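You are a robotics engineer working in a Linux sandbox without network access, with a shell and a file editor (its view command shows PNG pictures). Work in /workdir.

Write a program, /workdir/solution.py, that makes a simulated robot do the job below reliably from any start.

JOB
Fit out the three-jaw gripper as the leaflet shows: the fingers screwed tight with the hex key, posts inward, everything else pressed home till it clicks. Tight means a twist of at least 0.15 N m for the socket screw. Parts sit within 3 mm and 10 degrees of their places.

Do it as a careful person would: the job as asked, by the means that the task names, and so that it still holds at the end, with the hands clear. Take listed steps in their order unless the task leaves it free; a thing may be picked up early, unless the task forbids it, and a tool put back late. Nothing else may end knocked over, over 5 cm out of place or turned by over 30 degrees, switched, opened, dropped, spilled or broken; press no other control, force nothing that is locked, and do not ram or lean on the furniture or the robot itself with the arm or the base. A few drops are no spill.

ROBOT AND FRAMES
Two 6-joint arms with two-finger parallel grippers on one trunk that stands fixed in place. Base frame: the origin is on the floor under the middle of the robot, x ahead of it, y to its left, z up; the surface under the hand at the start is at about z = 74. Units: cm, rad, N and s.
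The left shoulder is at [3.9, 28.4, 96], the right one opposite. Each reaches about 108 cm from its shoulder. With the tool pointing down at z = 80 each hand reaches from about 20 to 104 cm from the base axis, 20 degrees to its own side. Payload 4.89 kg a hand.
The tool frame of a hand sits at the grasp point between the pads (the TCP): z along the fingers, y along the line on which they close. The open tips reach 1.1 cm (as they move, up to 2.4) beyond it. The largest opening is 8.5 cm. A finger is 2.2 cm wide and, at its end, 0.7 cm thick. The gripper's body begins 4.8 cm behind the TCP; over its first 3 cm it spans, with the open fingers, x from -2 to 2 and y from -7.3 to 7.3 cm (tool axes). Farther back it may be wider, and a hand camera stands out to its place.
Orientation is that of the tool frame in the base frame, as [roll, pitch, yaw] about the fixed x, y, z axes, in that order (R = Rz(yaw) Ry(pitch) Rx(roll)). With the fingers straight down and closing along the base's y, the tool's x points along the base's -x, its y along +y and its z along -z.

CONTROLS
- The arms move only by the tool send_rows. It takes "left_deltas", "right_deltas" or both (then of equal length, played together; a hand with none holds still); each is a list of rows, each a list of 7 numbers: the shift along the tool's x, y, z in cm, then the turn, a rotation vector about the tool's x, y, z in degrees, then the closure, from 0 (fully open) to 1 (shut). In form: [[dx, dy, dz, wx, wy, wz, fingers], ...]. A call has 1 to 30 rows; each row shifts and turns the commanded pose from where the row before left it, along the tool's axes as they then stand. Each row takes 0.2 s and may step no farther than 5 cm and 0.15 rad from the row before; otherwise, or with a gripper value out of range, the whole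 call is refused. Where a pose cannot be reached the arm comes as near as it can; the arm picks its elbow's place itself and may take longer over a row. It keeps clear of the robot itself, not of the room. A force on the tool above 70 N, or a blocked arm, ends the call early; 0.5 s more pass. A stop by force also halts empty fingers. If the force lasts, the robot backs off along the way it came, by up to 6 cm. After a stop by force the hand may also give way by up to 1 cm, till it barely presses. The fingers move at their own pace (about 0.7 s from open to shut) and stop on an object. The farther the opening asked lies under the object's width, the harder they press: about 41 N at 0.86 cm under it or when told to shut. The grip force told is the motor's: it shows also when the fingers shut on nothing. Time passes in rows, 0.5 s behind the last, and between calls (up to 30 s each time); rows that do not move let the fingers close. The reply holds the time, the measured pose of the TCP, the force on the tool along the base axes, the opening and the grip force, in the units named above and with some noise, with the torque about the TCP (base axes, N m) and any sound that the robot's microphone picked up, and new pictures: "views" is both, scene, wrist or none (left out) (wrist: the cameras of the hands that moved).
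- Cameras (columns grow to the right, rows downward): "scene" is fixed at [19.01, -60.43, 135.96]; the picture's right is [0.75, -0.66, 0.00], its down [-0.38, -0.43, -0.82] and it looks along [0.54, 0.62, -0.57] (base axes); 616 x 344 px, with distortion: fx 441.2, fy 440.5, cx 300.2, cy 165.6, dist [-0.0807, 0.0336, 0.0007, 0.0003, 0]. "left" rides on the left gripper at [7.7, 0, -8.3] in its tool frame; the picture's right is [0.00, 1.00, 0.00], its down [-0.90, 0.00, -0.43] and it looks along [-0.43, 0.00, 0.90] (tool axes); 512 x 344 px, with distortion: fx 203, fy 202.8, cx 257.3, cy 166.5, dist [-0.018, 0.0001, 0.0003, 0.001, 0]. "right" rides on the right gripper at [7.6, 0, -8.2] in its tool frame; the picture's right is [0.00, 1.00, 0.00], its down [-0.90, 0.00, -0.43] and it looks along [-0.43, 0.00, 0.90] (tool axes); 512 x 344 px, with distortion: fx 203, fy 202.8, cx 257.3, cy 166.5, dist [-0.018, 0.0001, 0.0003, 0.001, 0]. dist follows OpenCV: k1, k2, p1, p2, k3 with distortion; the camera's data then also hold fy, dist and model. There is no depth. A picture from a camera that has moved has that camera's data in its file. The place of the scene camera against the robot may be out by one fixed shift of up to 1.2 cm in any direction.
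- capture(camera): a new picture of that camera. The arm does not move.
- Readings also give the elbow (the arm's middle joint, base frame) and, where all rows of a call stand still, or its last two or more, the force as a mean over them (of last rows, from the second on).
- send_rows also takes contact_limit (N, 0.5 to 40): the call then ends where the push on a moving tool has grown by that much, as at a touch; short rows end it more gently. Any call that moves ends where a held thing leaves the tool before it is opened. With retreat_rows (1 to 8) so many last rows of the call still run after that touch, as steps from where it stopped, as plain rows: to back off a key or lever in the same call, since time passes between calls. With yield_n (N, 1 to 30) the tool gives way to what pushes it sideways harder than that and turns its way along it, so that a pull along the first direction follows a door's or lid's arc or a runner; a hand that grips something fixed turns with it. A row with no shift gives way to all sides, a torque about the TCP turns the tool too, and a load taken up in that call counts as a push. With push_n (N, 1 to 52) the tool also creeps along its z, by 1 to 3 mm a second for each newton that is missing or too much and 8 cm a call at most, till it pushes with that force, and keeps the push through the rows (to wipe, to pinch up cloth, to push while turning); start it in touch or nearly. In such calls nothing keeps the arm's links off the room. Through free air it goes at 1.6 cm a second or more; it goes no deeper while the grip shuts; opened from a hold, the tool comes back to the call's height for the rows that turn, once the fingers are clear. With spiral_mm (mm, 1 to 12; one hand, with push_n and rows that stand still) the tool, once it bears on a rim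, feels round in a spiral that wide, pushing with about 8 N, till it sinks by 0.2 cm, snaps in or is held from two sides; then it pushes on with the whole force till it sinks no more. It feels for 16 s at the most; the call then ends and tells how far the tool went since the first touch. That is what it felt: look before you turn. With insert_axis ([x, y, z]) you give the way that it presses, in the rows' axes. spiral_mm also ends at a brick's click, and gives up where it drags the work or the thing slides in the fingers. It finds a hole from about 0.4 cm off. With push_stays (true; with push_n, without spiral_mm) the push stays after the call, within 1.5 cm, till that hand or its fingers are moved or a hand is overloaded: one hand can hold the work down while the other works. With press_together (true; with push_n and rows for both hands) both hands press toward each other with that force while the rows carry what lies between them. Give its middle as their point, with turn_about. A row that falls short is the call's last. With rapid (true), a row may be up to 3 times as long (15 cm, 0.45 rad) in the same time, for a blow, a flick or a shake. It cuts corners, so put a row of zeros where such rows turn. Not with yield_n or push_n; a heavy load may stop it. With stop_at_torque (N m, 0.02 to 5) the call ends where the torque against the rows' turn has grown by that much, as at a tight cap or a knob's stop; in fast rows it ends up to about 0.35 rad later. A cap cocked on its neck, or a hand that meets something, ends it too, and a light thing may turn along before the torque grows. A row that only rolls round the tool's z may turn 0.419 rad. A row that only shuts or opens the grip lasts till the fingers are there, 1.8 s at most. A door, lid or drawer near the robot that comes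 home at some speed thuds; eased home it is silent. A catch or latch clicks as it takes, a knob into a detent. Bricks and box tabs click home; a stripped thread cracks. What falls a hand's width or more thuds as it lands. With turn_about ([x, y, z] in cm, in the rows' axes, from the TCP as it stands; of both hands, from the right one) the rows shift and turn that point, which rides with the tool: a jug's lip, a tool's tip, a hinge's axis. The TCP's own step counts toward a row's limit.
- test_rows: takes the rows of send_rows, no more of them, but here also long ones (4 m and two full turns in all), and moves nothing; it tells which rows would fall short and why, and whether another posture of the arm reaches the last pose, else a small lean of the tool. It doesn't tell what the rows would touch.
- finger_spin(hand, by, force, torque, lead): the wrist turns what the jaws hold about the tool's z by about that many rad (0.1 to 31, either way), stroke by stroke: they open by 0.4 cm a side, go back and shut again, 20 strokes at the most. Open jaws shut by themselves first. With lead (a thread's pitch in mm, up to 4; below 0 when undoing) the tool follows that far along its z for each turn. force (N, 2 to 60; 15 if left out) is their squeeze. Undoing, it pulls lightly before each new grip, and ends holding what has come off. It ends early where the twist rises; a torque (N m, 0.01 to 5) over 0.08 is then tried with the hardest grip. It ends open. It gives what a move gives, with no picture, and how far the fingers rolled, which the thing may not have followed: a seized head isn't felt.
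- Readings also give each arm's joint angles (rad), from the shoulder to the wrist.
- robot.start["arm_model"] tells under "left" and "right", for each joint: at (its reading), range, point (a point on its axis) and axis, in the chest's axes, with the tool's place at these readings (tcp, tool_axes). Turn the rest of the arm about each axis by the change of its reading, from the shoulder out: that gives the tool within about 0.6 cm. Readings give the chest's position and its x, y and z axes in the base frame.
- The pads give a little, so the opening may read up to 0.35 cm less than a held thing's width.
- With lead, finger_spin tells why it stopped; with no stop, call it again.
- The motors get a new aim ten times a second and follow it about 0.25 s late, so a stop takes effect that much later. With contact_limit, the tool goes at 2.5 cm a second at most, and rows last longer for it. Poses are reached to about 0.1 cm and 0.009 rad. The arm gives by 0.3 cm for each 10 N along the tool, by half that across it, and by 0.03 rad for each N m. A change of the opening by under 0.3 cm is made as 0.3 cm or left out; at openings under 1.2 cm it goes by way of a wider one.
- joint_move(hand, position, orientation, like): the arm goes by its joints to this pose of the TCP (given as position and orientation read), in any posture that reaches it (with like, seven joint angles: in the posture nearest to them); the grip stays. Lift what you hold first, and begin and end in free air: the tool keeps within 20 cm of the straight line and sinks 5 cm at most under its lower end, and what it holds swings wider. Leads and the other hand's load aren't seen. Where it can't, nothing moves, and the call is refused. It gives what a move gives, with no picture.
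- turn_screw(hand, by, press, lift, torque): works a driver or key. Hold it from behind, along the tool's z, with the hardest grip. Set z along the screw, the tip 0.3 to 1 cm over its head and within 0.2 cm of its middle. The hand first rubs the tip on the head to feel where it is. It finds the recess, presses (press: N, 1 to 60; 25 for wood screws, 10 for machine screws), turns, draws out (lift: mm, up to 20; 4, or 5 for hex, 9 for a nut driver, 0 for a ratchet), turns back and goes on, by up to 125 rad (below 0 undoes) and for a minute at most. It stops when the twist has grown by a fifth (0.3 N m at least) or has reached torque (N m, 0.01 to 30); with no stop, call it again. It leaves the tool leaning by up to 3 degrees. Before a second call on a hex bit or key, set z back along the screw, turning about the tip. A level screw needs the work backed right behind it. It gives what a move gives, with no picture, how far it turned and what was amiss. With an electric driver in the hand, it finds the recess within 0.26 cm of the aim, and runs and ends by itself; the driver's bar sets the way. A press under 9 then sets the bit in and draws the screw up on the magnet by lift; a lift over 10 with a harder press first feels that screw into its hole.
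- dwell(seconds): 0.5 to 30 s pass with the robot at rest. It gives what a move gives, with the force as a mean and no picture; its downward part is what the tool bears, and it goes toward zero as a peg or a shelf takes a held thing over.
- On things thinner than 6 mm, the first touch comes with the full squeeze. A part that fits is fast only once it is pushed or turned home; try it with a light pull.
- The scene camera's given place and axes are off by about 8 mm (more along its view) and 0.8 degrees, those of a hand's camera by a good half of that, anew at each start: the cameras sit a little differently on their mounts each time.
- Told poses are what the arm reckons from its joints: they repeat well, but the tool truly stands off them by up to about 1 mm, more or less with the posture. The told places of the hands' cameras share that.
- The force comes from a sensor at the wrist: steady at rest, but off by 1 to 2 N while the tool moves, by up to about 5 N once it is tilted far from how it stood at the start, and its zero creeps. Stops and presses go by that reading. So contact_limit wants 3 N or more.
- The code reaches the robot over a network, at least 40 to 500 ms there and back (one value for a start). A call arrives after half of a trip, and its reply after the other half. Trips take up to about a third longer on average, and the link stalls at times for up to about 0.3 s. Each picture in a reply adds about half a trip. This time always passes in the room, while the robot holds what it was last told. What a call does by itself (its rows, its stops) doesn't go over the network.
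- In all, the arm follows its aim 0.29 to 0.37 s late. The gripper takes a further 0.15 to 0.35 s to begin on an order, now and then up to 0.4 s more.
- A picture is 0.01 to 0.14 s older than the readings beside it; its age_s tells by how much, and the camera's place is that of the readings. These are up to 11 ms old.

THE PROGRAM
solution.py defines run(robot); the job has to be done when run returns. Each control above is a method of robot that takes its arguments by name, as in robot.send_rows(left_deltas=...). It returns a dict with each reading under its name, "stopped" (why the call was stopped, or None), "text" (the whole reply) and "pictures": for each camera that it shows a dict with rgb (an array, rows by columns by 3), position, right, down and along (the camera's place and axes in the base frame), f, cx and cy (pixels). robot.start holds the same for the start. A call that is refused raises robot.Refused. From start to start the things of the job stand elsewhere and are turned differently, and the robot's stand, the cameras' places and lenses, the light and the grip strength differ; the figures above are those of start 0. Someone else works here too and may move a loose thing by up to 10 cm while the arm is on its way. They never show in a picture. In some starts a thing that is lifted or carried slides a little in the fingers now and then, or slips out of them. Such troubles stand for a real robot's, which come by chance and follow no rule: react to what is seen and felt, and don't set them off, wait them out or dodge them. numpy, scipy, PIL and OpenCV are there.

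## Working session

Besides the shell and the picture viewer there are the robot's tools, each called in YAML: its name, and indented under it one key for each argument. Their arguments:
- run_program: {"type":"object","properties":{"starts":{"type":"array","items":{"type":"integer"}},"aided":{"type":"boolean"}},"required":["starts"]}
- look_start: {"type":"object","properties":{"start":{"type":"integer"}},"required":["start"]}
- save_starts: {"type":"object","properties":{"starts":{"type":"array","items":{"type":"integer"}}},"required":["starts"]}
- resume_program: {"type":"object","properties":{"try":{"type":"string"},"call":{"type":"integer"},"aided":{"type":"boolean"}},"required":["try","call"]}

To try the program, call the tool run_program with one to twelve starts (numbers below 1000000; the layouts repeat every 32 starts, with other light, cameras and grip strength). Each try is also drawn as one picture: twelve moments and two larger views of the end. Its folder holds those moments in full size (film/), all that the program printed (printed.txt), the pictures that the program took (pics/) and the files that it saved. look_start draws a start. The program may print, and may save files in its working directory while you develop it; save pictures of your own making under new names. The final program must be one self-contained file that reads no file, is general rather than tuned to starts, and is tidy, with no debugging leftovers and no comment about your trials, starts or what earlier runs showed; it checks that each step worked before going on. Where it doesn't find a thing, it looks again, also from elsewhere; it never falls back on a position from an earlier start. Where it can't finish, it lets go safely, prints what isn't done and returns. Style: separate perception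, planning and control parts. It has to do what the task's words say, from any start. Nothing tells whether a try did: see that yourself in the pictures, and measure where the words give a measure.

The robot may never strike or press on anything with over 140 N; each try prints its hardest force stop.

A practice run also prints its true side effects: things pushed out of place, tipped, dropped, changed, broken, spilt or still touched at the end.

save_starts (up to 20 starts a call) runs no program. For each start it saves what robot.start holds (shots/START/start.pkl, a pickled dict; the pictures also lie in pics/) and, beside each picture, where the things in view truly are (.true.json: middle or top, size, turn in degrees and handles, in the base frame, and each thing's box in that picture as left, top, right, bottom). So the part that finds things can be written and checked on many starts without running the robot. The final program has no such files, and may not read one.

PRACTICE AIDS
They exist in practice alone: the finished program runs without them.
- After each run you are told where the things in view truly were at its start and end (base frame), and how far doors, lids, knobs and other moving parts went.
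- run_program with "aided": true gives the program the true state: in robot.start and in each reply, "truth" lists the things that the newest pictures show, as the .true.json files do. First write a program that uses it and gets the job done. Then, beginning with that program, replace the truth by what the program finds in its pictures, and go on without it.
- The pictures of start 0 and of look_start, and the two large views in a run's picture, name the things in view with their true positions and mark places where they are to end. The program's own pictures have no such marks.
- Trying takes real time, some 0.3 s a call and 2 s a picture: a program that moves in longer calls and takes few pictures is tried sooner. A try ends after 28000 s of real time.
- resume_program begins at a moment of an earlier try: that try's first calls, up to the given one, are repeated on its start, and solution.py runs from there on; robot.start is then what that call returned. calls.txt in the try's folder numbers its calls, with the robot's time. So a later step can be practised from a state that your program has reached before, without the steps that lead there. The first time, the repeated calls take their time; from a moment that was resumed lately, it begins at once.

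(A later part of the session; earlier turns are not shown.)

```bash
cd /workdir && cat src/d_control.py src/e_job.py
```

```text
# ======================================================================
# Control
# ======================================================================

class Hands:
    """Moves the two hands along paths of poses and keeps track of what they were told."""

    def __init__(self, robot):
        self.robot, self.reply, self.clicks = robot, robot.start, 0
        self.aim = {hand: self.pose(hand) for hand in SIDE}
        self.opening = {hand: 0.0 if self.squeeze(hand) > 10 else self.gap(hand) for hand in SIDE}
        self.mount = {hand: Pose(CAMERA_MOUNT.p, CAMERA_MOUNT.R) for hand in SIDE}

    def pose(self, hand):
        R = Rotation.from_euler("xyz", self.reply[hand + "_orientation"]).as_matrix()
        return Pose(self.reply[hand + "_position"], R)

    def gap(self, hand):
        return float(np.clip(self.reply[hand + "_finger_gap"], 0, FULL_GAP))

    def squeeze(self, hand):
        return self.reply[hand + "_gripper_force"]

    def force(self, hand):
        return vec(*self.reply[hand + "_wrist_force"])

    def twist(self, hand):
        return self.reply[hand + "_torque"][2]

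    def send(self, rows, views="none", **options):
        """Plays six-number rows at the present openings; tells why they were stopped, if so."""
        count = max(map(len, rows.values()))
        deltas = {}
        for hand, own in rows.items():
            closure = float(np.clip(1 - self.opening[hand] / FULL_GAP, 0, 1))
            own = list(own) + [np.zeros(6)] * (count - len(own))
            deltas[hand + "_deltas"] = [[*map(float, row), closure] for row in own]
        for first in range(0, count, 30):
            piece = {name: own[first:first + 30] for name, own in deltas.items()}
            self.reply = self.robot.send_rows(**piece, **options, views=views if first + 30 >= count else "none")
            self.clicks += "snap" in str(self.reply.get("heard"))
            if self.reply["stopped"]:
                break
        return self.reply["stopped"]

    def move(self, paths, step=4.5, **options):
        rows = {hand: rows_along(hand, [self.aim[hand], *path], step) for hand, path in paths.items()}
        stopped = self.send(rows, **options)
        for hand, path in paths.items():
            self.aim[hand] = self.reckon_aim(hand, path[-1], bool(stopped) or "push_n" in options)
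        return stopped

    def reckon_aim(self, hand, goal, cut_short):
        """Where the commanded pose now lies: at the goal, unless the readings say otherwise."""
        now = self.pose(hand)
        error = now.p - goal.p
        p = goal.p + np.where(np.abs(error) > 0.12, error, 0.25 * error)
        if cut_short:
            p[2] = now.p[2]
        return Pose(p, now.R if norm(turn_vector(now.R.T @ goal.R)) > 0.5 else goal.R)

    def go(self, paths, **options):
        """Moves through free air and makes sure that the hands arrive."""
        for _ in range(3):
            stopped = self.move(paths, **options)
            if stopped:
                raise Failed(f"a move was stopped ({stopped})")
            if all(is_near(self.pose(hand), path[-1], 0.25, 1.5) for hand, path in paths.items()):
                return
            paths = {hand: [path[-1]] * 3 for hand, path in paths.items()}
        raise Failed("an arm does not get where it should")

    def way_to(self, hand, goal, height=TRAVEL):
        """A path to a pose: straight if it is close by, else up, over and down."""
        now = self.aim[hand]
        if is_near(now.at_height(0), goal.at_height(0), 1.5, 12):
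            return [goal]
        return [now.at_height(max(now.p[2], height)), goal.at_height(max(goal.p[2], height)), goal]

    def travel(self, hand, goal, height=TRAVEL):
        self.go({hand: self.way_to(hand, goal, height)})

    def touch(self, hand, goal, limit=4, step=0.2):
        """Moves toward a pose until something is felt; tells how far short it ended."""
        self.move({hand: [goal]}, step, contact_limit=limit)
        return norm(self.pose(hand).p - goal.p) if self.reply["stopped"] else 0.0

    def push(self, hand, force, **options):
        """Pushes along the tool for a moment."""
        self.move({hand: [self.aim[hand]] * 4}, push_n=force, **options)

    def back_off(self, hand, distance):
        """Draws back along the tool from a contact; the commanded pose may lie deeper than the tool does."""
        self.move({hand: [self.aim[hand].ahead(-distance)]}, 1.5)

    def set_gap(self, hand, gap):
        self.opening[hand] = gap
        self.send({hand: [np.zeros(6)]})
        return self.gap(hand)

    def holds(self, hand):
        return self.opening[hand] == 0 and self.gap(hand) > 0.35

    def views(self):
        return [View(picture, hand, self.pose(hand), self.mount[hand], self.gap(hand))
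                for hand, picture in self.reply["pictures"].items() if hand in SIDE]

    def look(self, paths):
        """Moves, lets the hands come to rest, and gives what their cameras see."""
        stopped = self.move({hand: [*path, path[-1], path[-1]] for hand, path in paths.items()}, views="wrist")
        if stopped:
            raise Failed(f"a move was stopped ({stopped})")
        return [view for view in self.views() if view.hand in paths]


# ======================================================================
# The job
# ======================================================================

class Job:
    """The leaflet's steps, each made of looking, planning, moving and checking."""

    def __init__(self, robot):
        self.robot, self.hands = robot, Hands(robot)
        self.bench = self.planner = None
        self.held = {}      # hand: the kind of part in it, and that part's pose in the tool frame

    # ---- Looking

    def survey(self, hub, round_=0):
        """Both hands look over their halves of the table, from other places in each round."""
        stations = [((-14, 34, 0, -10), (5, 34, 0, 0), (5, 14, 0, 0), (-14, 14, 0, -10)),
                    ((-6, 30, 70, 0), (10, 32, 40, 0), (8, 20, 60, 0), (-12, 20, 60, 0))][round_ % 2]
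        views = []
        for hand in SIDE:
            self.hands.opening[hand] = FULL_GAP
        for x, y, yaw, pitch in stations:
            views += self.hands.look({hand: self.hands.way_to(hand, Pose(
                [max(hub[0] + x, 36), np.clip(hub[1] + side * y, -42, 40), 95], tool(side * yaw, pitch)))
                for hand, side in SIDE.items()})
        return views

    def circle(self, hand, hub, height):
        """One hand looks at the fixture from four sides."""
        self.make_way(hand)
        views = []
        for yaw in (90, 0, -90, -179):
            pose = Pose([*hub[:2], height], tool(yaw * SIDE[hand]))
            views += self.hands.look({hand: [pose] if views else self.hands.way_to(hand, pose)})
        return views

    def get_bearings(self):
        """Finds the fixture, fits both cameras to it, and finds the parts."""
        fixture, _ = find_fixture(self.hands.views())
        overview = self.survey(fixture.p)
        fixtures, views = {}, list(overview)
        for hand in SIDE:
            close = self.circle(hand, fixture.p, 86.5)
            fixtures[hand], share = calibrate(close + [v for v in overview[4:] if v.hand == hand], fixture)
            if share < 0.6:
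                raise Failed("the gripper's body was not made out")
            views += close
        self.bench = Bench(fixtures, overview)
        self.planner = Planner(self.bench, self.robot.start)
        self.take_stock(views)

    def take_stock(self, views):
        bench = self.bench
        wanted = {kind: len(places) - sum(p.kind is kind for p in bench.mounted) for kind, places in PLACES.items()}
        bench.parts = find_parts([Look(view, bench) for view in views], bench, {KEY: 1, **wanted})

    def search(self, round_):
        """Looks for all the loose parts anew."""
        hub = self.bench.frame.p
        views = self.survey(hub, round_) + self.circle("left", hub, 90.5)
        self.take_stock(views)

    def sight(self, part, hand, pose):
        """Looks at a part from a pose and corrects its place; tells whether it was where it was thought to be."""
        bench, kind = self.bench, part.kind
        self.make_way(hand)
        look = Look(self.hands.look({hand: self.hands.way_to(hand, pose)})[0], bench)
        for other in bench.parts:
            if other is not part:
                look.hide(other)
        earlier = part.looks if kind.lies and bench.near_fixture(part.pose.p, 1.5) else []
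        found = fit_part(kind, part.pose.p, [look, *earlier], bench)
        if not found.plain:
            found = next(iter(find_parts([look], bench, {kind: 1})), None)
        if found is None:
            bench.parts.remove(part)
            raise Failed(f"the {kind.name} is not where it was seen")
        for flip in (turn(X, 180),) if kind is PIN else (turn(UP, 180),) if kind is KEY else ():
            if np.trace(found.pose.R.T @ part.pose.R) < np.trace((found.pose.R @ flip).T @ part.pose.R):
                found.pose.R = found.pose.R @ flip
        same = is_near(found.pose, part.pose, 0.6, 360 if kind is PAD else 20)
        part.pose, part.quality, part.looks = found.pose, found.quality, found.looks
        part.head_known &= same
        return same

    def find_head(self, pin):
        """Tells a pin's ends apart from close by, if the camera can get there."""
        for _ in range(2):
            choices = ((hand, self.planner.pin_viewpoint(hand, pin)) for hand in self.planner.hands_for(pin))
            hand, pose = next((choice for choice in choices if choice[1] is not None), (None, None))
            if pose is None:
                return
            self.hands.opening[hand] = FULL_GAP
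            if self.sight(pin, hand, pose.shifted(9 * UP)):
                self.look_at_pin(pin, hand, pose)
                return

    # ---- Handling

    def make_way(self, hand):
        other = OTHER[hand]
        if not is_near(self.hands.aim[other], PARK[other], 1, 5):
            self.hands.travel(other, PARK[other])

    def grasp(self, part, plan):
        """Takes a part with the grip that a plan gives, after a close look; None if the plan gives none."""
        for _ in range(3):
            grip = plan(part)
            if grip is None:
                return None
            self.hands.opening[grip.hand] = grip.opening
            needs_head = part.head_known
            if self.sight(part, grip.hand, grip.hover):
                break
            if needs_head:
                return None
        grip = plan(part)
        if grip is not None:
            self.close_on(grip)
        return grip

    def close_on(self, grip):
        hands, hand, kind = self.hands, grip.hand, grip.part.kind
        self.make_way(hand)
        hands.opening[hand] = grip.opening
        hands.go({hand: hands.way_to(hand, grip.hover) + [grip.pose.ahead(-5)]})
        short = hands.touch(hand, grip.pose, 5, 0.4)
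        if short > 0.3:
            hands.go({hand: [grip.hover]})
            raise Failed(f"something is in the way of the {kind.name}")
        if short:
            hands.back_off(hand, 0.1)
        gap = hands.set_gap(hand, 0)
        if not (abs(gap - grip.width) < 0.45 if grip.ready else gap > 0.4):
            hands.set_gap(hand, grip.opening)
            hands.go({hand: [grip.hover]})
            raise Failed(f"the fingers did not close on the {kind.name}")
        self.bench.parts.remove(grip.part)
        self.held[hand] = kind, grip.held
        hands.go({hand: [grip.pose.ahead(-1.5), grip.hover]}, step=2.5)
        self.check_hold(hand)

    def check_hold(self, hand):
        if not self.hands.holds(hand):
            raise Failed(f"the {self.held.pop(hand)[0].name} slipped from the fingers")

    def lay_down(self, hand):
        """Puts what a hand holds on open table."""
        hands, (kind, held) = self.hands, self.held[hand]
        gap = min(hands.gap(hand) + 1.2, FULL_GAP)
        pose = self.planner.lay_down_pose(hand, kind, held, gap)
        self.make_way(hand)
        hands.travel(hand, pose.shifted(2 * UP))
        hands.touch(hand, pose.shifted(-0.6 * UP), 4, 0.25)
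        self.check_hold(hand)
        lying = hands.pose(hand) @ held
        hands.move({hand: [hands.aim[hand].shifted(0.05 * UP)]})
        hands.set_gap(hand, gap)
        del self.held[hand]
        hands.go({hand: [hands.aim[hand].shifted(8 * UP)]})
        yaw = heading(lying.R[:, 2 if kind.lies else 0])
        self.bench.parts.append(Part(kind, resting(kind, self.bench, *lying.p[:2], yaw), 1.0))

    def relocate(self, part):
        grip = self.grasp(part, self.planner.any_grip)
        if grip is None:
            raise Failed(f"there is no room to grip the {part.kind.name}")
        self.lay_down(grip.hand)

    def hand_over(self, giver):
        """The other hand takes a lying part by its head, so that it points along the fingers."""
        hands, taker, (kind, held) = self.hands, OTHER[giver], self.held[giver]
        giving, taking = self.planner.meeting(giver, kind, held)
        width = 2 * kind.radius(kind.half_length)
        hands.opening[taker] = width + 1.8
        hands.go({giver: hands.way_to(giver, giving.ahead(-4)) + [giving]})
        self.check_hold(giver)
        hands.go({taker: [taking.ahead(-10), taking.ahead(-2.5)]})
        blocked = hands.touch(taker, taking, 5, 0.4) > 0.3
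        if blocked or abs(hands.set_gap(taker, 0) - width) > 0.35:
            hands.set_gap(taker, width + 1.8)
            hands.go({taker: [taking.ahead(-10)]})
            raise Failed(f"the {kind.name} could not be handed over")
        hands.set_gap(giver, hands.gap(giver) + 1.6)
        del self.held[giver]
        self.held[taker] = kind, held_by_head(kind)
        hands.go({giver: [giving.ahead(-4).shifted(taking.R[:, 2]), giving.ahead(-12), PARK[giver]]})
        self.check_hold(taker)
        return taker

    def fetch(self, kind, place):
        """Gets a part of this kind into a hand, ready to be mounted; tells which hand."""
        def plan(part):
            grips = (self.planner.ready_grip(hand, part, place) for hand in self.planner.hands_for(part))
            return next(filter(None, grips), None)

        def in_the_open(part):
            return kind is not SCREW or not self.bench.near_fixture(part.pose.p, 1)

        for _ in range(4):
            parts = sorted((p for p in self.bench.parts if p.kind is kind), key=lambda p: -p.quality)
            if not parts:
                raise Failed(f"no {kind.name} is to be seen")
            part = next((p for p in parts if in_the_open(p) and plan(p)), parts[0])
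            if kind is PIN and not part.head_known:
                self.find_head(part)
            if in_the_open(part) and (part.head_known or kind is not PIN) and plan(part):
                grip = self.grasp(part, plan)
                if grip is not None:
                    return self.hand_over(grip.hand) if kind.lies else grip.hand
            else:
                self.relocate(part)
        raise Failed(f"no good grip on a {kind.name} was found")

    # ---- Mounting

    def insert(self, hand, place):
        """Sets the held part into its place, feeling for it if need be, and lets go."""
        hands, (kind, held) = self.hands, self.held[hand]
        gap = hands.gap(hand) + 1.2
        home = self.planner.mount_pose(hand, kind, held, place, gap)
        if home is None:
            raise Failed(f"there is no room to mount the {kind.name}")
        entry = 1.45 if kind is PIN else 1.25

        def height():
            return hands.pose(hand).p[2] - home.p[2]

        hands.travel(hand, home.shifted((entry + 0.7) * UP))
        self.check_hold(hand)
        hands.touch(hand, home.shifted(-0.3 * UP))
        if height() > 0.45:
            hands.push(hand, 8 if kind in (FINGER, SCREW) else 14, spiral_mm=4)
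        if height() > entry - 0.3:
            hands.back_off(hand, 4)
            raise Failed(f"the {kind.name} did not go in")
        hands.set_gap(hand, gap)
        del self.held[hand]
        hands.back_off(hand, 4)

    def press_home(self, hand, kind, place):
        """Presses on a part's top with the shut fingers; tells how far it then stands proud."""
        hands = self.hands
        top = (self.bench.fixtures[hand] @ place).p + (kind.half_length + tip_reach(0)) * UP
        pose = Pose(top, hands.aim[hand].R)
        hands.go({hand: [pose.shifted(1.8 * UP)]})
        hands.set_gap(hand, 0)
        hands.touch(hand, pose.shifted(-0.4 * UP))
        hands.push(hand, 20)
        hands.push(hand, 34)
        proud = hands.pose(hand).p[2] - top[2]
        hands.back_off(hand, 4)
        return proud

    def mount(self, kind, place):
        hand = self.fetch(kind, place)
        clicks = self.hands.clicks
        self.insert(hand, place)
        if kind not in (FINGER, SCREW):
            proud = self.press_home(hand, kind, place)
            print(kind.name, "proud", round(proud, 2), "clicks", self.hands.clicks - clicks)
        self.bench.mounted.append(Part(kind, self.bench.frame @ place))

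    def clear_round_fixture(self):
        """Moves the parts away that would be out of reach once the earlier ones are mounted."""
        bench = self.bench
        for part in [p for p in bench.parts if clearance(TOWER, bench.frame.local(p.pose.p)) < 5]:
            if not self.planner.stays_in_reach(part):
                self.attempt(self.relocate, part, tries=1)

    def recover(self):
        """Draws the hands back and lays down what they hold."""
        hands = self.hands
        for hand in SIDE:
            if not is_near(hands.aim[hand], PARK[hand], 1, 5):
                hands.back_off(hand, 3)
        for hand in list(self.held):
            if hands.holds(hand):
                self.lay_down(hand)
        self.held.clear()

    def attempt(self, step, *arguments, tries=4):
        """Does a step; after a failure it tidies up, looks everything over and tries again."""
        for round_ in range(tries):
            try:
                step(*arguments)
                return True
            except Failed as failure:
                print(f"Trouble: {failure}")
                self.recover()
                self.search(round_)
        return False
```

```bash
cd /workdir && cat dev_src/x_rec.py dev_src/x_job.py dev.py build.py; ls runs; ls runs/019_start3
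```

```text
import pickle, time, traceback
LOG = open('log.txt', 'w')
def log(*a): LOG.write(' '.join(map(str, a)) + '\n'); LOG.flush()
class Recorder:
    def __init__(s, robot):
        s.r = robot; s.start = robot.start; s.Refused = robot.Refused; s.n = 0; s.tag = ''; s.file = open('data.pkl', 'wb'); s.npic = 0
        s.keep(robot.start); s.truth = robot.start.get('truth')
    def keep(s, r):
        if r.get('pictures'):
            pickle.dump((s.tag, s.n, r), s.file); s.file.flush(); s.npic += 1
            s.truth = r.get('truth')
    def __getattr__(s, name):
        def call(**kw):
            r = getattr(s.r, name)(**kw); s.n += 1
            hs = [h for h in SIDE if h + '_deltas' in kw or kw.get('hand') == h]
            opt = {k: v for k, v in kw.items() if not k.endswith('_deltas') and v != 'none'}
            t = f"#{s.n} {name if name != 'send_rows' else ''} t={r.get('clock')} {opt}"
            for h in hs:
                if h + '_position' in r:
                    R = Rotation.from_euler('xyz', r[h + '_orientation']).as_matrix(); le, ya = lean_and_yaw(h, Pose(r[h + '_position'], R))
                    t += f" | {h[0]}[{len(kw.get(h + '_deltas', []))}] {r[h + '_position']} lean{np.round(le[:2], 1).tolist()} yaw{ya:.1f} F{r[h + '_wrist_force']} Tz{r[h + '_torque'][2]} g{r[h + '_finger_gap']}/{r[h + '_gripper_force']}"
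            extra = [l[:230] for l in r.get('text', '').split('\n') if not l.startswith(('stops so far', 'clock', 'left', 'right', 'chest', 'picture')) and l.strip()]
            if r.get('pictures'): t += f' PIC{s.npic}'
            log(t, ('\n      >> ' + ' / '.join(extra)) if extra else '')
            s.keep(r)
            return r
        return call
NAME = {'key': KEY, 'blue': BLUE, 'red': RED, 'pusher': PUSHER, 'pad': PAD, 'finger': FINGER, 'pin': PIN, 'screw': SCREW}
def kind_of(t):
    w = t['name'].split(); return NAME.get(w[-1]) or (NAME.get(w[0]) if w[-1] == 'coupling' else None)
def print(*a): log('PRINT', *a)
class Dev(Job):
    def true(s, kind, p):
        c = [t for t in s.robot.truth or [] if kind_of(t) is kind]
        return min(c, key=lambda t: norm(vec(*t['centre']) - p)) if c else None
    def tell(s, tag, kind, p):
        t = s.true(kind, p)
        log('TRUE', tag, kind.name, np.round(s.bench.frame.local(p), 1), *(('err', np.round(p - t['centre'], 2), 'yaw', t['yaw'], 'tilt', t['tilt']) if t else ('unseen',)))
    def sight(s, part, hand, pose):
        s.robot.tag = 'sight ' + part.kind.name
        same = super().sight(part, hand, pose); s.tell(f'sight same={same} q={part.quality:.2f} head={heading(part.axis):.0f}', part.kind, part.pose.p); return same
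    def look_at_pin(s, pin, hand, pose):
        H = s.hands
        for pitch in (20, 0):
            Q = s.planner.pin_viewpoint(hand, pin, (pitch,))
            if Q is None: continue
            s.robot.tag = f'pin{pitch}'
            H.travel(hand, Q.shifted(3 * UP)); H.touch(hand, Q, 5, 0.5); H.look({hand: [H.aim[hand]]})
            pickle.dump(('pinpose', s.robot.n, (pin.pose.p, pin.pose.R)), PINS); PINS.flush()
            t = s.true(PIN, pin.pose.p); H.go({hand: [Q.shifted(9 * UP)]})
        t = s.true(PIN, pin.pose.p); c = -towards(t['yaw']) @ pin.axis; log('PIN head agreement', round(c, 2), t)
        if c < 0: pin.pose.R = pin.pose.R @ turn(X, 180)
        pin.head_known = True
    def peek(s, hand, tag):
        s.robot.tag = tag; s.hands.send({hand: [np.zeros(6)]}, views='wrist')
    def hand_over(s, giver):
        h = super().hand_over(giver); kind, held = s.held[h]; s.peek(h, 'in hand ' + kind.name); P = s.hands.pose(h); t = s.true(kind, P.p)
        log('HELD', kind.name, t and (np.round(P.local(vec(*t['centre'])) - held.p, 2), t['tilt'])); return h
    def mount(s, kind, place):
        log('=====', kind.name); super().mount(kind, place)
        h = min(SIDE, key=lambda h: norm(s.hands.aim[h].p - s.bench.frame.p)); s.peek(h, 'mounted ' + kind.name); s.tell('mounted', kind, (s.bench.frame @ place).p)
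    def get_bearings(s):
        s.robot.tag = 'bearings'; super().get_bearings()
        log('FRAME', {h: f.p.round(2) for h, f in s.bench.fixtures.items()}, [(p.kind.name[:3], round(float(p.quality), 2)) for p in s.bench.parts])
        pickle.dump({h: (f.p, f.R, s.hands.mount[h].p, s.hands.mount[h].R, 1) for h, f in s.bench.fixtures.items()}, open('cal.pkl', 'wb'))
PINS = open('pins.pkl', 'wb')
def run(robot):
    robot = Recorder(robot); job = Dev(robot); t0 = time.time()
    try:
        job.get_bearings(); job.clear_round_fixture()
        for kind, places in PLACES.items():
            for place in places:
                if not job.attempt(job.mount, kind, place, tries=2): log('GAVE UP', kind.name); return
        job.make_way('left'); job.make_way('right')
    except Exception:
        log(traceback.format_exc())
    finally: log('real', time.time() - t0, 'cpu', time.process_time())
from core import *
import pickle,glob,os,time,sys
def records(d):
    f=open(d+'/data.pkl','rb'); o=[]
    while True:
        try: o.append(pickle.load(f))
        except EOFError: return o
def load(d,mount=None):
    mount=mount or {h:Pose(CAMERA_MOUNT.p,CAMERA_MOUNT.R) for h in SIDE}; V=[]
    for i,(tag,n,r) in enumerate(records(d)):
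        for h in SIDE:
            if h in r['pictures']:
                P=Pose(r[h+'_position'],Rotation.from_euler('xyz',r[h+'_orientation']).as_matrix())
                v=View(r['pictures'][h],h,P,mount[h],float(np.clip(r[h+'_finger_gap'],0,8.5))); v.tag=tag; v.i=i; v.n=n; v.truth=r.get('truth'); v.told=r['pictures'][h]['position']
                o=OTHER[h]; v.other=Pose(r[o+'_position'],Rotation.from_euler('xyz',r[o+'_orientation']).as_matrix()); v.ogap=r[o+'_finger_gap']; V.append(v)
    return V,mount
def calibrated(d,again=False):
    V,mount=load(d); c=d+'/cal.pkl'
    if again or not os.path.exists(c):
        fx,sc=find_fixture([v for v in V if v.i==0]); F={}; OK={}
        for h in SIDE:
            F[h],OK[h]=calibrate([v for v in V if v.hand==h and (v.tag=='calib' or v.tag=='survey' and v.i in (3,4))],fx)
        pickle.dump(({h:(F[h].p,F[h].R,mount[h].p,mount[h].R,OK[h]) for h in SIDE}),open(c,'wb'))
    C=pickle.load(open(c,'rb'))
    for h in SIDE: mount[h].p,mount[h].R=C[h][2:4]
    return V,{h:Pose(*C[h][:2]) for h in SIDE},mount,{h:C[h][4] for h in SIDE}
def truths(V):
    T=[]
    for v in V:
        for t in v.truth or []:
            if not any(u['name']==t['name'] and norm(vec(*u['centre'])-t['centre'])<0.5 for u in T): T.append(t)
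    return T
DIRS=sorted(glob.glob('runs/01[56]_*'),key=lambda d:int(d.split('start')[1]))
def tile(ims,cols,out):
    H=max(i.shape[0] for i in ims);W=max(i.shape[1] for i in ims)
    ims=[cv2.copyMakeBorder(i,0,H-i.shape[0],0,W-i.shape[1],0) for i in ims]
    while len(ims)%cols: ims.append(np.zeros_like(ims[0]))
    cv2.imwrite(out,np.vstack([np.hstack(ims[i:i+cols]) for i in range(0,len(ims),cols)])[...,::-1])
def patch(v,P,r=30,s=3,text='',lines=(),img=None,gain=1):
    u=v.project(vec(*P)); im=np.clip((v.rgb if img is None else img)*gain,0,255).astype('u1')
    M=np.array([[-s,0,s*(u[0]+r)],[0,-s,s*(u[1]+r)]]); o=cv2.warpAffine(im,M,(int(2*r*s),int(2*r*s)),flags=cv2.INTER_CUBIC)
    for sol,col in lines:
        for so in sol:
            q=v.project(so.corners())@M[:,:2].T+M[:,2]
            cv2.polylines(o,[cv2.convexHull(np.round(q*16).astype('i4'))],True,col,1,cv2.LINE_AA,4)
    cv2.putText(o,text,(2,11),0,0.4,(0,255,255),1); return o
import sys,glob
# build.py [extra files] -> solution.py ; always also writes core.py (without extras)
core=''.join(open(f).read() for f in sorted(glob.glob('/workdir/src/[a-z]_*.py')))
open('/workdir/core.py','w').write(core)
if len(sys.argv)>1:
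    open('/workdir/solution.py','w').write(core+''.join('\n\n'+open(f).read() for f in sys.argv[1:] if f!='final'))
002_start1
004_start0
005_start27
006_start27
007_start27
008_start27
009_start27
010_start27
011_start27
012_start27
013_start27
014_start27
015_start0
015_start4
015_start6
016_start10
016_start12
016_start15
016_start16
016_start18
016_start19
016_start20
016_start21
016_start29
016_start7
016_start8
016_start9
017_start2
018_start1
018_start13
018_start3
018_start5
019_start3
cal.pkl
calls.txt
data.pkl
film
film.png
log.txt
pics
pins.pkl
printed.txt
solution.py
```

```bash
cd /workdir && grep -n "did not close\|=====\|PRINT\|HELD\|PIN" runs/019_start3/log.txt | cut -c1-220; grep -n -B12 "did not close" runs/019_start3/log.txt | cut -c1-260
```

```text
16:===== blue coupling
31:HELD blue coupling (array([ 0.03, -0.04, -0.08]), 45)
47:PRINT blue coupling proud 0.08 clicks 1
50:===== red coupling
59:PRINT Trouble: the fingers did not close on the red coupling
70:===== red coupling
85:HELD red coupling (array([ 0.1 , -0.04, -0.2 ]), 46)
101:PRINT red coupling proud 0.06 clicks 1
104:===== pusher
118:HELD pusher (array([-0.02, -0.06, -0.04]), 45)
132:PRINT pusher proud -0.07 clicks 1
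135:===== pin
146:PIN head agreement 1.0 {'name': 'dowel pin', 'centre': [67.1, 27.5, 74.5], 'size': [1.0, 1.0, 2.7], 'yaw': -50.0, 'tilt': 90, 'foot_top_z': [74.0, 75.0]}
161:HELD pin (array([-0.01, -0.03, -0.27]), 135)
176:PRINT pin proud 0.07 clicks 0
179:===== pin
191:PIN head agreement 1.0 {'name': 'dowel pin', 'centre': [63.0, 37.2, 74.5], 'size': [1.0, 1.0, 2.7], 'yaw': -160.0, 'tilt': 90, 'foot_top_z': [74.0, 75.0]}
206:HELD pin (array([-0.05, -0.02,  0.28]), 136)
221:PRINT pin proud 0.08 clicks 0
224:===== pin
237:PIN head agreement 1.0 {'name': 'dowel pin', 'centre': [34.9, 6.8, 74.5], 'size': [1.0, 1.0, 2.7], 'yaw': -88.0, 'tilt': 90, 'foot_top_z': [74.0, 75.0]}
253:HELD pin (array([ 0.01, -0.01, -0.32]), 135)
266:PRINT pin proud 0.08 clicks 0
269:===== finger
283:===== finger
301:===== finger
330:===== screw
345:HELD screw (array([ 0.12, -0.05, -0.01]), 43)
353:===== screw
362:PRINT Trouble: the fingers did not close on the screw
373:===== screw
387:HELD screw (array([-0.03, -0.04, -0.15]), 44)
395:===== screw
404:PRINT Trouble: the fingers did not close on the screw
415:===== screw
430:HELD screw (array([ 0.04, -0.02, -0.19]), 44)
438:===== pad
461:PRINT pad proud -0.33 clicks 1
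464:===== pad
485:PRINT pad proud -0.33 clicks 1
488:===== pad
510:PRINT pad proud -0.2 clicks 1
47-PRINT blue coupling proud 0.08 clicks 1
48-#39  t=123.7 {'views': 'wrist'} | r[1] [49.63, 4.52, 85.77] lean[-1.8, 0.9] yaw-15.4 F[0.1, 0.2, 0.0] Tz-0.03 g0.0/28.0 PIC15 
49-TRUE mounted blue coupling [-7.9  2.4  4.6] err [ 0.01 -0.02 -0.  ] yaw 75.0 tilt 1
50-===== red coupling
51-#40  t=127.8 {} | r[15] [47.99, -45.96, 102.05] lean[-0.1, 0.2] yaw-0.1 F[0.1, 0.6, 1.0] Tz-0.01 g0.0/28.0 
52-#41  t=130.8 {'views': 'wrist'} | l[10] [57.4, 35.01, 84.57] lean[-0.2, -0.5] yaw27.2 F[0.1, -0.4, 0.5] Tz0.01 g3.12/0.1 PIC16 
53-TRUE sight same=True q=0.48 head=-153 red coupling [-1.  32.5  0.8] err [0.07 0.03 0.  ] yaw 26.0 tilt 90
54-#42  t=132.4 {} | l[2] [57.49, 34.95, 81.65] lean[0.0, 0.1] yaw26.7 F[-0.1, -0.4, 0.8] Tz0.01 g3.12/0.0 
55-#43  t=135.9 {'contact_limit': 5} | l[13] [57.32, 34.96, 76.51] lean[0.0, 0.1] yaw26.7 F[0.3, -0.5, 0.7] Tz0.02 g3.12/0.0 
56-#44  t=137.7 {} | l[1] [57.34, 34.94, 76.51] lean[0.0, 0.1] yaw26.7 F[0.1, -0.3, 0.9] Tz0.01 g0.0/25.1 
57-#45  t=139.4 {} | l[1] [57.34, 34.94, 76.51] lean[0.0, 0.1] yaw26.7 F[0.2, -0.6, 0.8] Tz0.01 g3.19/0.1 
58-#46  t=140.7 {} | l[2] [57.3, 34.94, 84.46] lean[0.0, 0.1] yaw26.7 F[0.1, -0.6, -0.6] Tz-0.01 g3.19/0.0 
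59:PRINT Trouble: the fingers did not close on the red coupling
--
350-#271  t=724.7 {} | r[3] [63.72, 1.83, 89.65] lean[0.1, -0.1] yaw14.6 F[0.4, 0.2, 1.1] Tz-0.02 g2.49/0.1 
351-#272  t=725.9 {'views': 'wrist'} | r[1] [63.72, 1.83, 89.63] lean[0.1, -0.1] yaw14.6 F[0.3, 0.2, 1.1] Tz-0.03 g2.49/0.0 PIC58 
352-TRUE mounted screw [ 6.1 -0.   8.7] err [ 0.04  0.01 -0.  ] yaw 117.0 tilt 0
353-===== screw
354-#273  t=729.9 {} | r[14] [48.03, -46.05, 102.11] lean[-0.0, -0.2] yaw0.2 F[1.2, 0.2, 1.1] Tz-0.02 g2.44/0.1 
355-#274  t=733.2 {'views': 'wrist'} | l[12] [41.63, 16.93, 84.57] lean[-4.5, -5.0] yaw-42.7 F[-0.3, -0.8, 0.1] Tz0.04 g2.29/0.1 PIC59 
356-TRUE sight same=True q=0.37 head=-42 screw [-14.4  13.6   0.6] err [-0.06  0.09  0.06] yaw 137.0 tilt 81
357-#275  t=734.8 {} | l[2] [41.85, 16.83, 81.56] lean[-4.4, -5.1] yaw-41.6 F[-0.2, -0.8, 0.0] Tz0.05 g2.29/0.1 
358-#276  t=738.4 {'contact_limit': 5} | l[13] [42.32, 16.39, 76.66] lean[-4.4, -5.1] yaw-41.6 F[-0.2, -0.6, 0.0] Tz0.03 g2.29/0.1 
359-#277  t=739.9 {} | l[1] [42.33, 16.41, 76.94] lean[-4.4, -5.3] yaw-41.6 F[-1.4, 0.2, 8.0] Tz0.01 g0.0/24.8 
360-#278  t=742.1 {} | l[1] [42.33, 16.41, 76.97] lean[-4.5, -5.4] yaw-41.6 F[0.0, -0.8, -0.3] Tz0.02 g2.4/0.1 
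361-#279  t=743.4 {} | l[2] [41.55, 17.05, 84.58] lean[-4.5, -5.2] yaw-41.6 F[-0.4, -0.8, -0.6] Tz0.03 g2.4/0.0 
362:PRINT Trouble: the fingers did not close on the screw
--
392-#305  t=820.4 {} | r[3] [54.55, 7.23, 89.4] lean[-0.3, -0.2] yaw104.7 F[1.0, -0.1, 0.4] Tz-0.01 g2.44/0.1 
393-#306  t=821.5 {'views': 'wrist'} | r[1] [54.57, 7.24, 89.41] lean[-0.3, -0.2] yaw104.7 F[1.0, -0.1, 0.4] Tz-0.01 g2.44/0.0 PIC70 
394-TRUE mounted screw [-3.   5.3  8.7] err [-0.02 -0.02 -0.  ] yaw -92.0 tilt 0
395-===== screw
396-#307  t=825.9 {} | r[16] [48.06, -45.95, 102.16] lean[-0.2, 0.2] yaw0.0 F[0.4, -0.1, 0.4] Tz0.01 g2.44/0.1 
397-#308  t=829.0 {'views': 'wrist'} | l[11] [38.6, 21.72, 84.55] lean[-3.8, 5.8] yaw33.8 F[0.0, -0.9, 0.2] Tz-0.01 g2.49/0.1 PIC71 
398-TRUE sight same=True q=0.37 head=-146 screw [-20.7  18.5   0.6] err [-0.   -0.    0.06] yaw 94.0 tilt 81
399-#309  t=830.6 {} | l[2] [38.29, 21.57, 81.56] lean[-3.7, 5.9] yaw33.8 F[-0.3, -0.3, 0.4] Tz-0.01 g2.49/0.0 
400-#310  t=834.1 {'contact_limit': 5} | l[13] [37.8, 21.2, 76.67] lean[-3.8, 5.8] yaw33.8 F[-0.2, -0.5, 0.2] Tz0.0 g2.49/0.0 
401-#311  t=835.8 {} | l[1] [37.83, 21.2, 76.99] lean[-3.8, 5.9] yaw33.8 F[0.0, -0.3, 9.8] Tz-0.01 g0.0/25.4 
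402-#312  t=838.2 {} | l[1] [37.83, 21.21, 77.04] lean[-3.8, 5.8] yaw33.8 F[-0.2, -0.7, -0.1] Tz0.0 g2.4/0.1 
403-#313  t=839.6 {} | l[2] [38.56, 21.8, 84.54] lean[-3.7, 5.7] yaw33.9 F[-0.4, -0.3, -0.2] Tz-0.02 g2.4/0.1 
404:PRINT Trouble: the fingers did not close on the screw
```

```bash
cd /workdir && sed -n '59,86p;330,346p;362,388p;404,431p' runs/019_start3/log.txt | cut -c1-230
```

```text
PRINT Trouble: the fingers did not close on the red coupling
#47  t=142.1 {} | l[2] [57.37, 34.88, 87.51] lean[0.0, 0.1] yaw26.7 F[0.0, -0.3, -0.1] Tz0.0 g3.19/0.1 
#48  t=145.0 {'views': 'wrist'} | l[10] [43.58, 35.96, 95.06] lean[0.0, 10.2] yaw0.3 F[0.3, 0.2, 0.0] Tz-0.02 g8.47/0.2 | r[10] [43.52, -32.03, 95.02] lean[-0.1, 10.0] yaw-0.2 F[0.0, -0.9, 0.5] Tz-0.02 g8.51/0.1 PIC17 
#49  t=148.0 {'views': 'wrist'} | l[9] [62.54, 35.88, 94.96] lean[0.1, 0.1] yaw-0.0 F[-0.2, -0.1, 0.0] Tz0.0 g8.47/0.0 | r[9] [62.53, -32.02, 94.95] lean[-0.1, 0.2] yaw-0.2 F[0.0, -0.2, 0.3] Tz-0.02 g8.51/0.1 PIC18 
#50  t=151.0 {'views': 'wrist'} | l[9] [62.58, 16.02, 94.93] lean[0.1, 0.1] yaw-0.0 F[0.2, 0.3, 0.0] Tz0.01 g8.47/0.0 | r[9] [62.55, -12.04, 94.99] lean[-0.1, 0.1] yaw-0.2 F[-0.1, 0.1, 0.7] Tz0.0 g8.51/0.1 PIC19 
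#51  t=153.9 {'views': 'wrist'} | l[9] [43.58, 16.03, 95.0] lean[0.3, 10.0] yaw0.1 F[0.2, -0.5, 0.2] Tz-0.03 g8.47/0.0 | r[9] [43.52, -12.03, 95.04] lean[-0.1, 10.1] yaw-0.2 F[0.2, -0.8, 0.5] Tz-0.02 g8.51/0.0 PIC20 
#52  t=157.1 {} | r[10] [48.05, -46.03, 102.0] lean[0.1, 0.2] yaw-0.1 F[-0.5, 0.4, 0.2] Tz-0.02 g8.51/0.0 
#53  t=161.3 {'views': 'wrist'} | l[16] [57.5, 1.98, 90.43] lean[-0.0, 0.2] yaw90.2 F[0.2, -0.1, 0.7] Tz0.01 g8.47/0.1 PIC21 
#54  t=163.7 {'views': 'wrist'} | l[7] [57.52, 2.05, 90.46] lean[0.1, 0.1] yaw0.2 F[-0.1, -0.2, 0.1] Tz0.01 g8.47/0.0 PIC22 
#55  t=166.1 {'views': 'wrist'} | l[7] [57.57, 2.01, 90.45] lean[-0.0, 0.0] yaw-89.9 F[0.0, -0.4, 0.7] Tz0.01 g8.47/0.0 PIC23 
#56  t=168.6 {'views': 'wrist'} | l[7] [57.56, 2.01, 90.45] lean[0.1, 0.1] yaw-178.8 F[-0.1, -0.4, 0.3] Tz0.01 g8.47/0.1 PIC24 
===== red coupling
#57  t=183.8 {} | l[30] [60.82, 41.26, 84.55] lean[0.1, 0.3] yaw32.5 F[-0.2, -0.5, 0.3] Tz0.01 g3.17/0.0 
#58  t=185.1 {'views': 'wrist'} | l[2] [60.79, 41.26, 84.55] lean[0.1, 0.2] yaw32.4 F[-0.2, -0.5, 0.6] Tz0.02 g3.17/0.1 PIC25 
TRUE sight same=True q=0.48 head=-148 red coupling [ 2.6 38.6  0.8] err [0.02 0.12 0.  ] yaw -57.0 tilt 90
#59  t=186.7 {} | l[2] [60.9, 41.2, 81.57] lean[0.1, 0.3] yaw31.9 F[0.2, -0.4, 0.4] Tz0.02 g3.17/0.2 
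#60  t=190.3 {'contact_limit': 5} | l[13] [60.91, 41.21, 76.5] lean[0.1, 0.2] yaw31.9 F[0.0, -0.2, 0.3] Tz-0.01 g3.17/0.0 
#61  t=192.0 {} | l[1] [60.9, 41.21, 76.49] lean[0.1, 0.2] yaw31.9 F[-0.1, -0.1, 0.6] Tz0.0 g1.76/35.0 
#62  t=193.8 {} | l[4] [60.83, 41.17, 84.51] lean[0.1, 0.3] yaw31.9 F[0.0, 0.0, -0.2] Tz0.0 g1.76/34.5 
#63  t=198.3 {} | l[18] [41.45, 3.19, 90.24] lean[-44.7, 0.2] yaw90.0 F[0.1, 0.3, -0.3] Tz-0.02 g1.76/34.6 
#64  t=201.4 {} | r[11] [41.51, -2.46, 93.54] lean[44.9, 0.3] yaw0.1 F[-0.2, -2.9, 0.2] Tz-0.08 g3.43/0.1 
#65  t=203.7 {'contact_limit': 5} | r[7] [41.5, -0.71, 91.66] lean[45.0, 0.3] yaw0.1 F[-0.8, -2.7, 0.7] Tz-0.14 g3.43/0.1 
#66  t=205.2 {} | r[1] [41.51, -0.72, 91.66] lean[45.0, 0.3] yaw0.1 F[-0.4, -2.4, 0.8] Tz-0.1 g1.61/34.7 
#67  t=206.8 {} | l[1] [41.45, 3.19, 90.22] lean[-44.8, 0.2] yaw90.0 F[0.2, 0.3, 0.1] Tz-0.04 g3.32/0.1 
#68  t=211.7 {} | l[20] [50.06, 34.95, 102.02] lean[0.2, 0.3] yaw0.1 F[-0.7, -0.9, -0.1] Tz-0.01 g3.32/0.2 
#69  t=212.9 {'views': 'wrist'} | r[1] [41.51, -0.71, 91.66] lean[45.0, 0.3] yaw0.1 F[-0.6, -2.6, 0.4] Tz-0.12 g1.61/35.3 PIC26 
HELD red coupling (array([ 0.1 , -0.04, -0.2 ]), 46)
#70  t=216.5 {} | r[13] [49.6, -0.45, 83.34] lean[0.1, -0.1] yaw29.8 F[0.2, 0.6, 0.8] Tz-0.02 g1.61/34.8 
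===== screw
#255  t=680.1 {} | r[18] [48.22, -46.09, 101.93] lean[-0.1, -0.0] yaw0.6 F[0.7, 1.0, 1.1] Tz-0.02 g3.23/0.0 
#256  t=684.4 {'views': 'wrist'} | l[15] [41.08, 22.96, 84.46] lean[6.3, 2.3] yaw-65.8 F[-0.1, -1.0, 0.4] Tz0.0 g2.35/0.2 PIC56 
TRUE sight same=True q=0.35 head=114 screw [-17.3  22.9   0.6] err [-0.03 -0.03  0.06] yaw -5.0 tilt 81
#257  t=686.1 {} | l[2] [40.9, 23.22, 81.59] lean[6.2, 3.1] yaw-66.5 F[0.1, -0.7, 0.3] Tz0.01 g2.35/0.0 
#258  t=689.6 {'contact_limit': 5} | l[13] [40.63, 23.79, 76.47] lean[6.3, 3.0] yaw-66.5 F[-0.1, -1.0, 0.2] Tz0.02 g2.35/0.0 
#259  t=691.1 {} | l[1] [40.65, 23.8, 76.49] lean[6.3, 3.0] yaw-66.5 F[-0.2, -0.8, 0.2] Tz0.02 g0.64/33.2 
#260  t=692.9 {} | l[4] [40.99, 22.91, 84.58] lean[6.2, 3.1] yaw-66.5 F[0.0, -1.0, -0.8] Tz0.0 g0.64/33.5 
#261  t=699.8 {} | l[30] [41.57, 3.26, 90.81] lean[-45.1, 0.4] yaw89.9 F[0.2, -0.5, -0.2] Tz-0.03 g0.64/33.5 
#262  t=703.0 {} | r[11] [41.73, -2.77, 93.81] lean[44.7, -0.3] yaw0.0 F[0.5, -2.4, -0.1] Tz-0.02 g3.23/0.0 
#263  t=705.3 {'contact_limit': 5} | r[7] [41.61, -0.97, 91.96] lean[44.8, -0.3] yaw-0.1 F[0.6, -2.5, 0.6] Tz0.01 g3.23/0.2 
#264  t=707.0 {} | r[1] [41.62, -0.94, 91.99] lean[44.9, -0.3] yaw-0.1 F[0.8, -1.1, 1.4] Tz0.02 g1.28/34.5 
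#265  t=708.6 {} | l[1] [41.57, 3.2, 90.86] lean[-45.0, 0.4] yaw89.8 F[-0.2, -0.4, -0.2] Tz0.01 g2.29/0.1 
#266  t=713.5 {} | l[20] [50.07, 34.98, 102.05] lean[0.0, 0.1] yaw0.1 F[-0.3, -1.4, -0.6] Tz0.01 g2.29/0.1 
#267  t=714.6 {'views': 'wrist'} | r[1] [41.61, -0.97, 91.95] lean[44.8, -0.3] yaw-0.1 F[0.2, -2.6, -0.7] Tz-0.03 g1.28/34.4 PIC57 
HELD screw (array([ 0.12, -0.05, -0.01]), 43)
#268  t=717.9 {} | r[11] [63.72, 1.91, 87.55] lean[-0.1, -0.1] yaw14.6 F[0.8, 0.4, 1.4] Tz-0.02 g1.28/34.6 
PRINT Trouble: the fingers did not close on the screw
#280  t=744.7 {} | l[2] [41.26, 17.24, 87.53] lean[-4.4, -5.2] yaw-41.6 F[-0.2, -0.7, -0.6] Tz0.01 g2.4/0.1 
#281  t=748.2 {'views': 'wrist'} | l[12] [43.53, 35.95, 95.05] lean[-0.1, 10.3] yaw0.1 F[-0.4, -0.9, -0.5] Tz-0.04 g8.51/0.0 | r[12] [43.54, -32.08, 94.99] lean[-0.3, 10.0] yaw0.1 F[0.9, -1.2, 1.2] Tz-0.03 g8.51/0.0 PIC60 
#282  t=751.2 {'views': 'wrist'} | l[9] [62.56, 36.01, 95.0] lean[-0.0, 0.2] yaw0.1 F[-0.9, -0.9, -0.2] Tz0.01 g8.51/0.0 | r[9] [62.55, -32.07, 94.99] lean[-0.2, 0.1] yaw0.2 F[0.0, -0.6, 0.8] Tz-0.02 g8.51/0.1 PIC61 
#283  t=754.2 {'views': 'wrist'} | l[9] [62.61, 15.99, 95.04] lean[-0.0, 0.2] yaw0.1 F[-0.2, -0.2, 0.0] Tz0.02 g8.51/0.2 | r[9] [62.53, -12.0, 95.01] lean[-0.1, 0.1] yaw0.2 F[0.5, -1.0, 0.7] Tz-0.03 g8.51/0.1 PIC62 
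#284  t=757.2 {'views': 'wrist'} | l[9] [43.59, 15.99, 95.02] lean[-0.0, 9.9] yaw0.1 F[-0.1, -0.7, -0.1] Tz-0.03 g8.51/0.1 | r[9] [43.54, -12.01, 95.0] lean[-0.1, 9.7] yaw0.1 F[1.2, -0.6, 0.6] Tz-0.01 g8.51/0.1 PIC63 
#285  t=760.3 {} | r[10] [48.06, -46.04, 102.07] lean[0.1, 0.1] yaw0.2 F[0.2, 0.2, 1.2] Tz0.01 g8.51/0.0 
#286  t=764.4 {'views': 'wrist'} | l[16] [57.54, 2.0, 90.5] lean[0.0, 0.2] yaw90.0 F[-0.1, -0.6, 0.3] Tz0.02 g8.51/0.2 PIC64 
#287  t=766.9 {'views': 'wrist'} | l[7] [57.53, 2.0, 90.51] lean[0.1, 0.1] yaw0.2 F[0.0, -0.7, 0.2] Tz0.03 g8.51/0.1 PIC65 
#288  t=769.4 {'views': 'wrist'} | l[7] [57.52, 2.0, 90.49] lean[0.1, 0.1] yaw-89.9 F[-0.2, -0.5, 0.4] Tz0.03 g8.51/0.0 PIC66 
#289  t=771.8 {'views': 'wrist'} | l[7] [57.55, 2.04, 90.49] lean[0.1, 0.1] yaw-178.8 F[-0.8, -1.0, 0.3] Tz0.02 g8.51/0.1 PIC67 
===== screw
#290  t=781.3 {'views': 'wrist'} | l[22] [41.46, 16.82, 84.58] lean[-5.7, -3.9] yaw-55.5 F[-0.3, -0.9, 0.2] Tz0.04 g2.35/0.1 PIC68 
TRUE sight same=True q=0.38 head=-55 screw [-14.9  13.1   0.6] err [-0.06  0.08  0.06] yaw -148.0 tilt 81
#291  t=783.0 {} | l[2] [41.6, 16.59, 81.64] lean[-5.6, -3.9] yaw-54.5 F[-0.3, -0.8, -0.1] Tz0.05 g2.35/0.1 
#292  t=786.5 {'contact_limit': 5} | l[13] [41.97, 16.09, 76.53] lean[-5.6, -4.1] yaw-54.5 F[-0.2, -0.8, 0.3] Tz0.03 g2.35/0.0 
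#293  t=788.2 {} | l[1] [41.97, 16.09, 76.52] lean[-5.6, -4.1] yaw-54.5 F[-0.2, -0.8, 0.1] Tz0.03 g0.59/33.1 
#294  t=790.0 {} | l[4] [41.43, 16.82, 84.5] lean[-5.7, -4.0] yaw-54.5 F[-0.4, -1.1, -0.7] Tz0.04 g0.59/33.2 
#295  t=793.7 {} | l[14] [41.6, 3.24, 90.84] lean[-45.0, 0.0] yaw-89.8 F[-0.4, -0.1, -0.2] Tz0.02 g0.59/33.9 
#296  t=796.9 {} | r[11] [41.54, -2.77, 93.78] lean[44.7, 0.1] yaw0.3 F[0.3, -3.0, 0.5] Tz-0.03 g3.12/0.1 
#297  t=799.2 {'contact_limit': 5} | r[7] [41.55, -0.95, 91.95] lean[44.8, -0.1] yaw0.2 F[0.9, -2.5, 0.2] Tz0.04 g3.12/0.0 
#298  t=800.9 {} | r[1] [41.55, -0.94, 91.95] lean[44.8, -0.1] yaw0.2 F[0.8, -2.2, 0.1] Tz0.04 g1.28/34.6 
#299  t=802.5 {} | l[1] [41.58, 3.21, 90.81] lean[-45.0, 0.2] yaw-89.9 F[-0.4, -0.1, 0.0] Tz0.02 g2.2/0.1 
#300  t=807.5 {} | l[20] [50.05, 34.97, 102.03] lean[0.0, 0.0] yaw0.0 F[-0.3, -0.7, -0.5] Tz0.0 g2.2/0.0 
#301  t=808.7 {'views': 'wrist'} | r[1] [41.57, -0.98, 91.94] lean[44.9, -0.1] yaw0.2 F[0.6, -2.5, 0.2] Tz-0.01 g1.28/34.8 PIC69 
HELD screw (array([-0.03, -0.04, -0.15]), 44)
#302  t=814.0 {} | r[21] [54.55, 7.24, 87.43] lean[-0.2, -0.3] yaw104.7 F[0.7, 0.5, 0.8] Tz-0.01 g1.28/35.5 
PRINT Trouble: the fingers did not close on the screw
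#314  t=840.9 {} | l[2] [38.88, 21.9, 87.57] lean[-3.7, 5.7] yaw33.8 F[-0.8, -0.8, -0.4] Tz-0.01 g2.4/0.2 
#315  t=844.1 {'views': 'wrist'} | l[10] [43.57, 35.97, 95.02] lean[0.1, 10.4] yaw0.0 F[-0.1, -1.3, 0.3] Tz-0.05 g8.51/0.0 | r[10] [43.53, -31.96, 94.98] lean[-0.3, 10.0] yaw-0.0 F[1.0, -0.7, 1.2] Tz-0.01 g8.51/0.1 PIC72 
#316  t=847.0 {'views': 'wrist'} | l[9] [62.58, 35.95, 94.97] lean[-0.1, 0.2] yaw0.1 F[-0.5, -0.8, 0.2] Tz0.01 g8.51/0.0 | r[9] [62.57, -31.97, 95.0] lean[-0.2, 0.2] yaw0.1 F[0.1, -0.3, 0.5] Tz-0.02 g8.51/0.0 PIC73 
#317  t=850.0 {'views': 'wrist'} | l[9] [62.57, 15.95, 94.92] lean[-0.1, 0.2] yaw0.1 F[-0.1, -0.5, -0.2] Tz0.02 g8.51/0.0 | r[9] [62.52, -11.98, 94.89] lean[0.0, -0.0] yaw-0.0 F[-0.1, -0.4, 0.4] Tz0.0 g8.51/0.0 PIC74 
#318  t=853.0 {'views': 'wrist'} | l[9] [43.54, 16.03, 95.0] lean[0.1, 9.9] yaw0.1 F[0.0, -0.8, -0.1] Tz-0.04 g8.51/0.0 | r[9] [43.54, -12.0, 94.92] lean[0.0, 9.8] yaw0.0 F[1.6, -0.5, 1.0] Tz-0.01 g8.51/0.1 PIC75 
#319  t=856.2 {} | r[10] [48.04, -45.95, 102.07] lean[-0.1, -0.0] yaw0.1 F[0.2, 0.8, 0.8] Tz0.0 g8.51/0.0 
#320  t=860.4 {'views': 'wrist'} | l[16] [57.52, 1.98, 90.43] lean[0.0, 0.3] yaw89.9 F[-0.1, -1.2, 0.5] Tz0.01 g8.51/0.0 PIC76 
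#321  t=862.8 {'views': 'wrist'} | l[7] [57.52, 1.98, 90.44] lean[0.1, 0.1] yaw-0.1 F[-0.2, -0.6, 0.5] Tz0.03 g8.51/0.0 PIC77 
#322  t=865.2 {'views': 'wrist'} | l[7] [57.51, 1.98, 90.42] lean[0.1, -0.1] yaw-89.9 F[0.1, -0.9, 0.4] Tz0.02 g8.51/0.0 PIC78 
#323  t=867.7 {'views': 'wrist'} | l[7] [57.49, 2.01, 90.52] lean[0.0, 0.0] yaw-178.9 F[-0.4, -0.6, 0.3] Tz0.02 g8.51/0.0 PIC79 
===== screw
#324  t=878.1 {} | l[30] [38.89, 21.53, 91.0] lean[-4.9, 4.7] yaw48.6 F[-0.2, -0.8, 0.5] Tz0.01 g2.35/0.0 
#325  t=879.8 {'views': 'wrist'} | l[4] [38.86, 21.55, 84.68] lean[-4.8, 4.7] yaw48.5 F[-0.2, -0.8, 0.6] Tz0.0 g2.35/0.0 PIC80 
TRUE sight same=True q=0.37 head=-132 screw [-20.2  18.    0.6] err [-0.09  0.01  0.06] yaw -39.0 tilt 81
#326  t=881.4 {} | l[2] [38.58, 21.29, 81.55] lean[-4.9, 4.8] yaw48.0 F[0.0, -0.5, 0.5] Tz0.01 g2.35/0.1 
#327  t=884.9 {'contact_limit': 5} | l[13] [38.16, 20.85, 76.62] lean[-4.8, 4.7] yaw48.0 F[-0.2, -0.3, 0.4] Tz0.02 g2.35/0.0 
#328  t=886.5 {} | l[1] [38.16, 20.85, 76.61] lean[-4.8, 4.7] yaw48.0 F[-0.2, -0.1, 0.4] Tz0.02 g0.59/33.4 
#329  t=888.2 {} | l[4] [38.74, 21.52, 84.55] lean[-4.8, 4.7] yaw48.0 F[-0.2, -0.4, -0.4] Tz-0.01 g0.59/33.7 
#330  t=892.1 {} | l[15] [41.53, 3.22, 90.87] lean[-45.0, 0.4] yaw89.9 F[0.1, -0.5, -0.3] Tz-0.02 g0.59/33.8 
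#331  t=895.4 {} | r[11] [41.55, -2.74, 93.78] lean[44.8, 0.3] yaw0.2 F[0.3, -2.6, 0.7] Tz-0.02 g3.08/0.0 
#332  t=897.8 {'contact_limit': 5} | r[7] [41.56, -0.96, 91.9] lean[44.9, 0.2] yaw0.2 F[0.2, -2.7, 0.3] Tz-0.01 g3.08/0.0 
#333  t=899.5 {} | r[1] [41.55, -0.95, 91.91] lean[44.9, 0.1] yaw0.1 F[0.2, -2.8, 0.9] Tz-0.02 g1.28/34.9 
#334  t=901.0 {} | l[1] [41.56, 3.25, 90.82] lean[-44.9, 0.2] yaw89.9 F[0.0, -0.2, 0.0] Tz-0.03 g2.2/0.1 
#335  t=906.0 {} | l[20] [50.11, 34.94, 102.01] lean[0.1, -0.0] yaw-0.3 F[-0.6, -1.1, -0.3] Tz0.01 g2.2/0.1 
#336  t=907.1 {'views': 'wrist'} | r[1] [41.55, -0.96, 91.9] lean[44.9, 0.2] yaw0.2 F[0.8, -3.0, 0.0] Tz0.04 g1.28/34.6 PIC81 
HELD screw (array([ 0.04, -0.02, -0.19]), 44)
#337  t=911.0 {} | r[14] [54.55, -3.26, 87.5] lean[-0.2, -0.2] yaw44.9 F[1.0, 0.1, 0.8] Tz0.0 g1.28/34.7 
```

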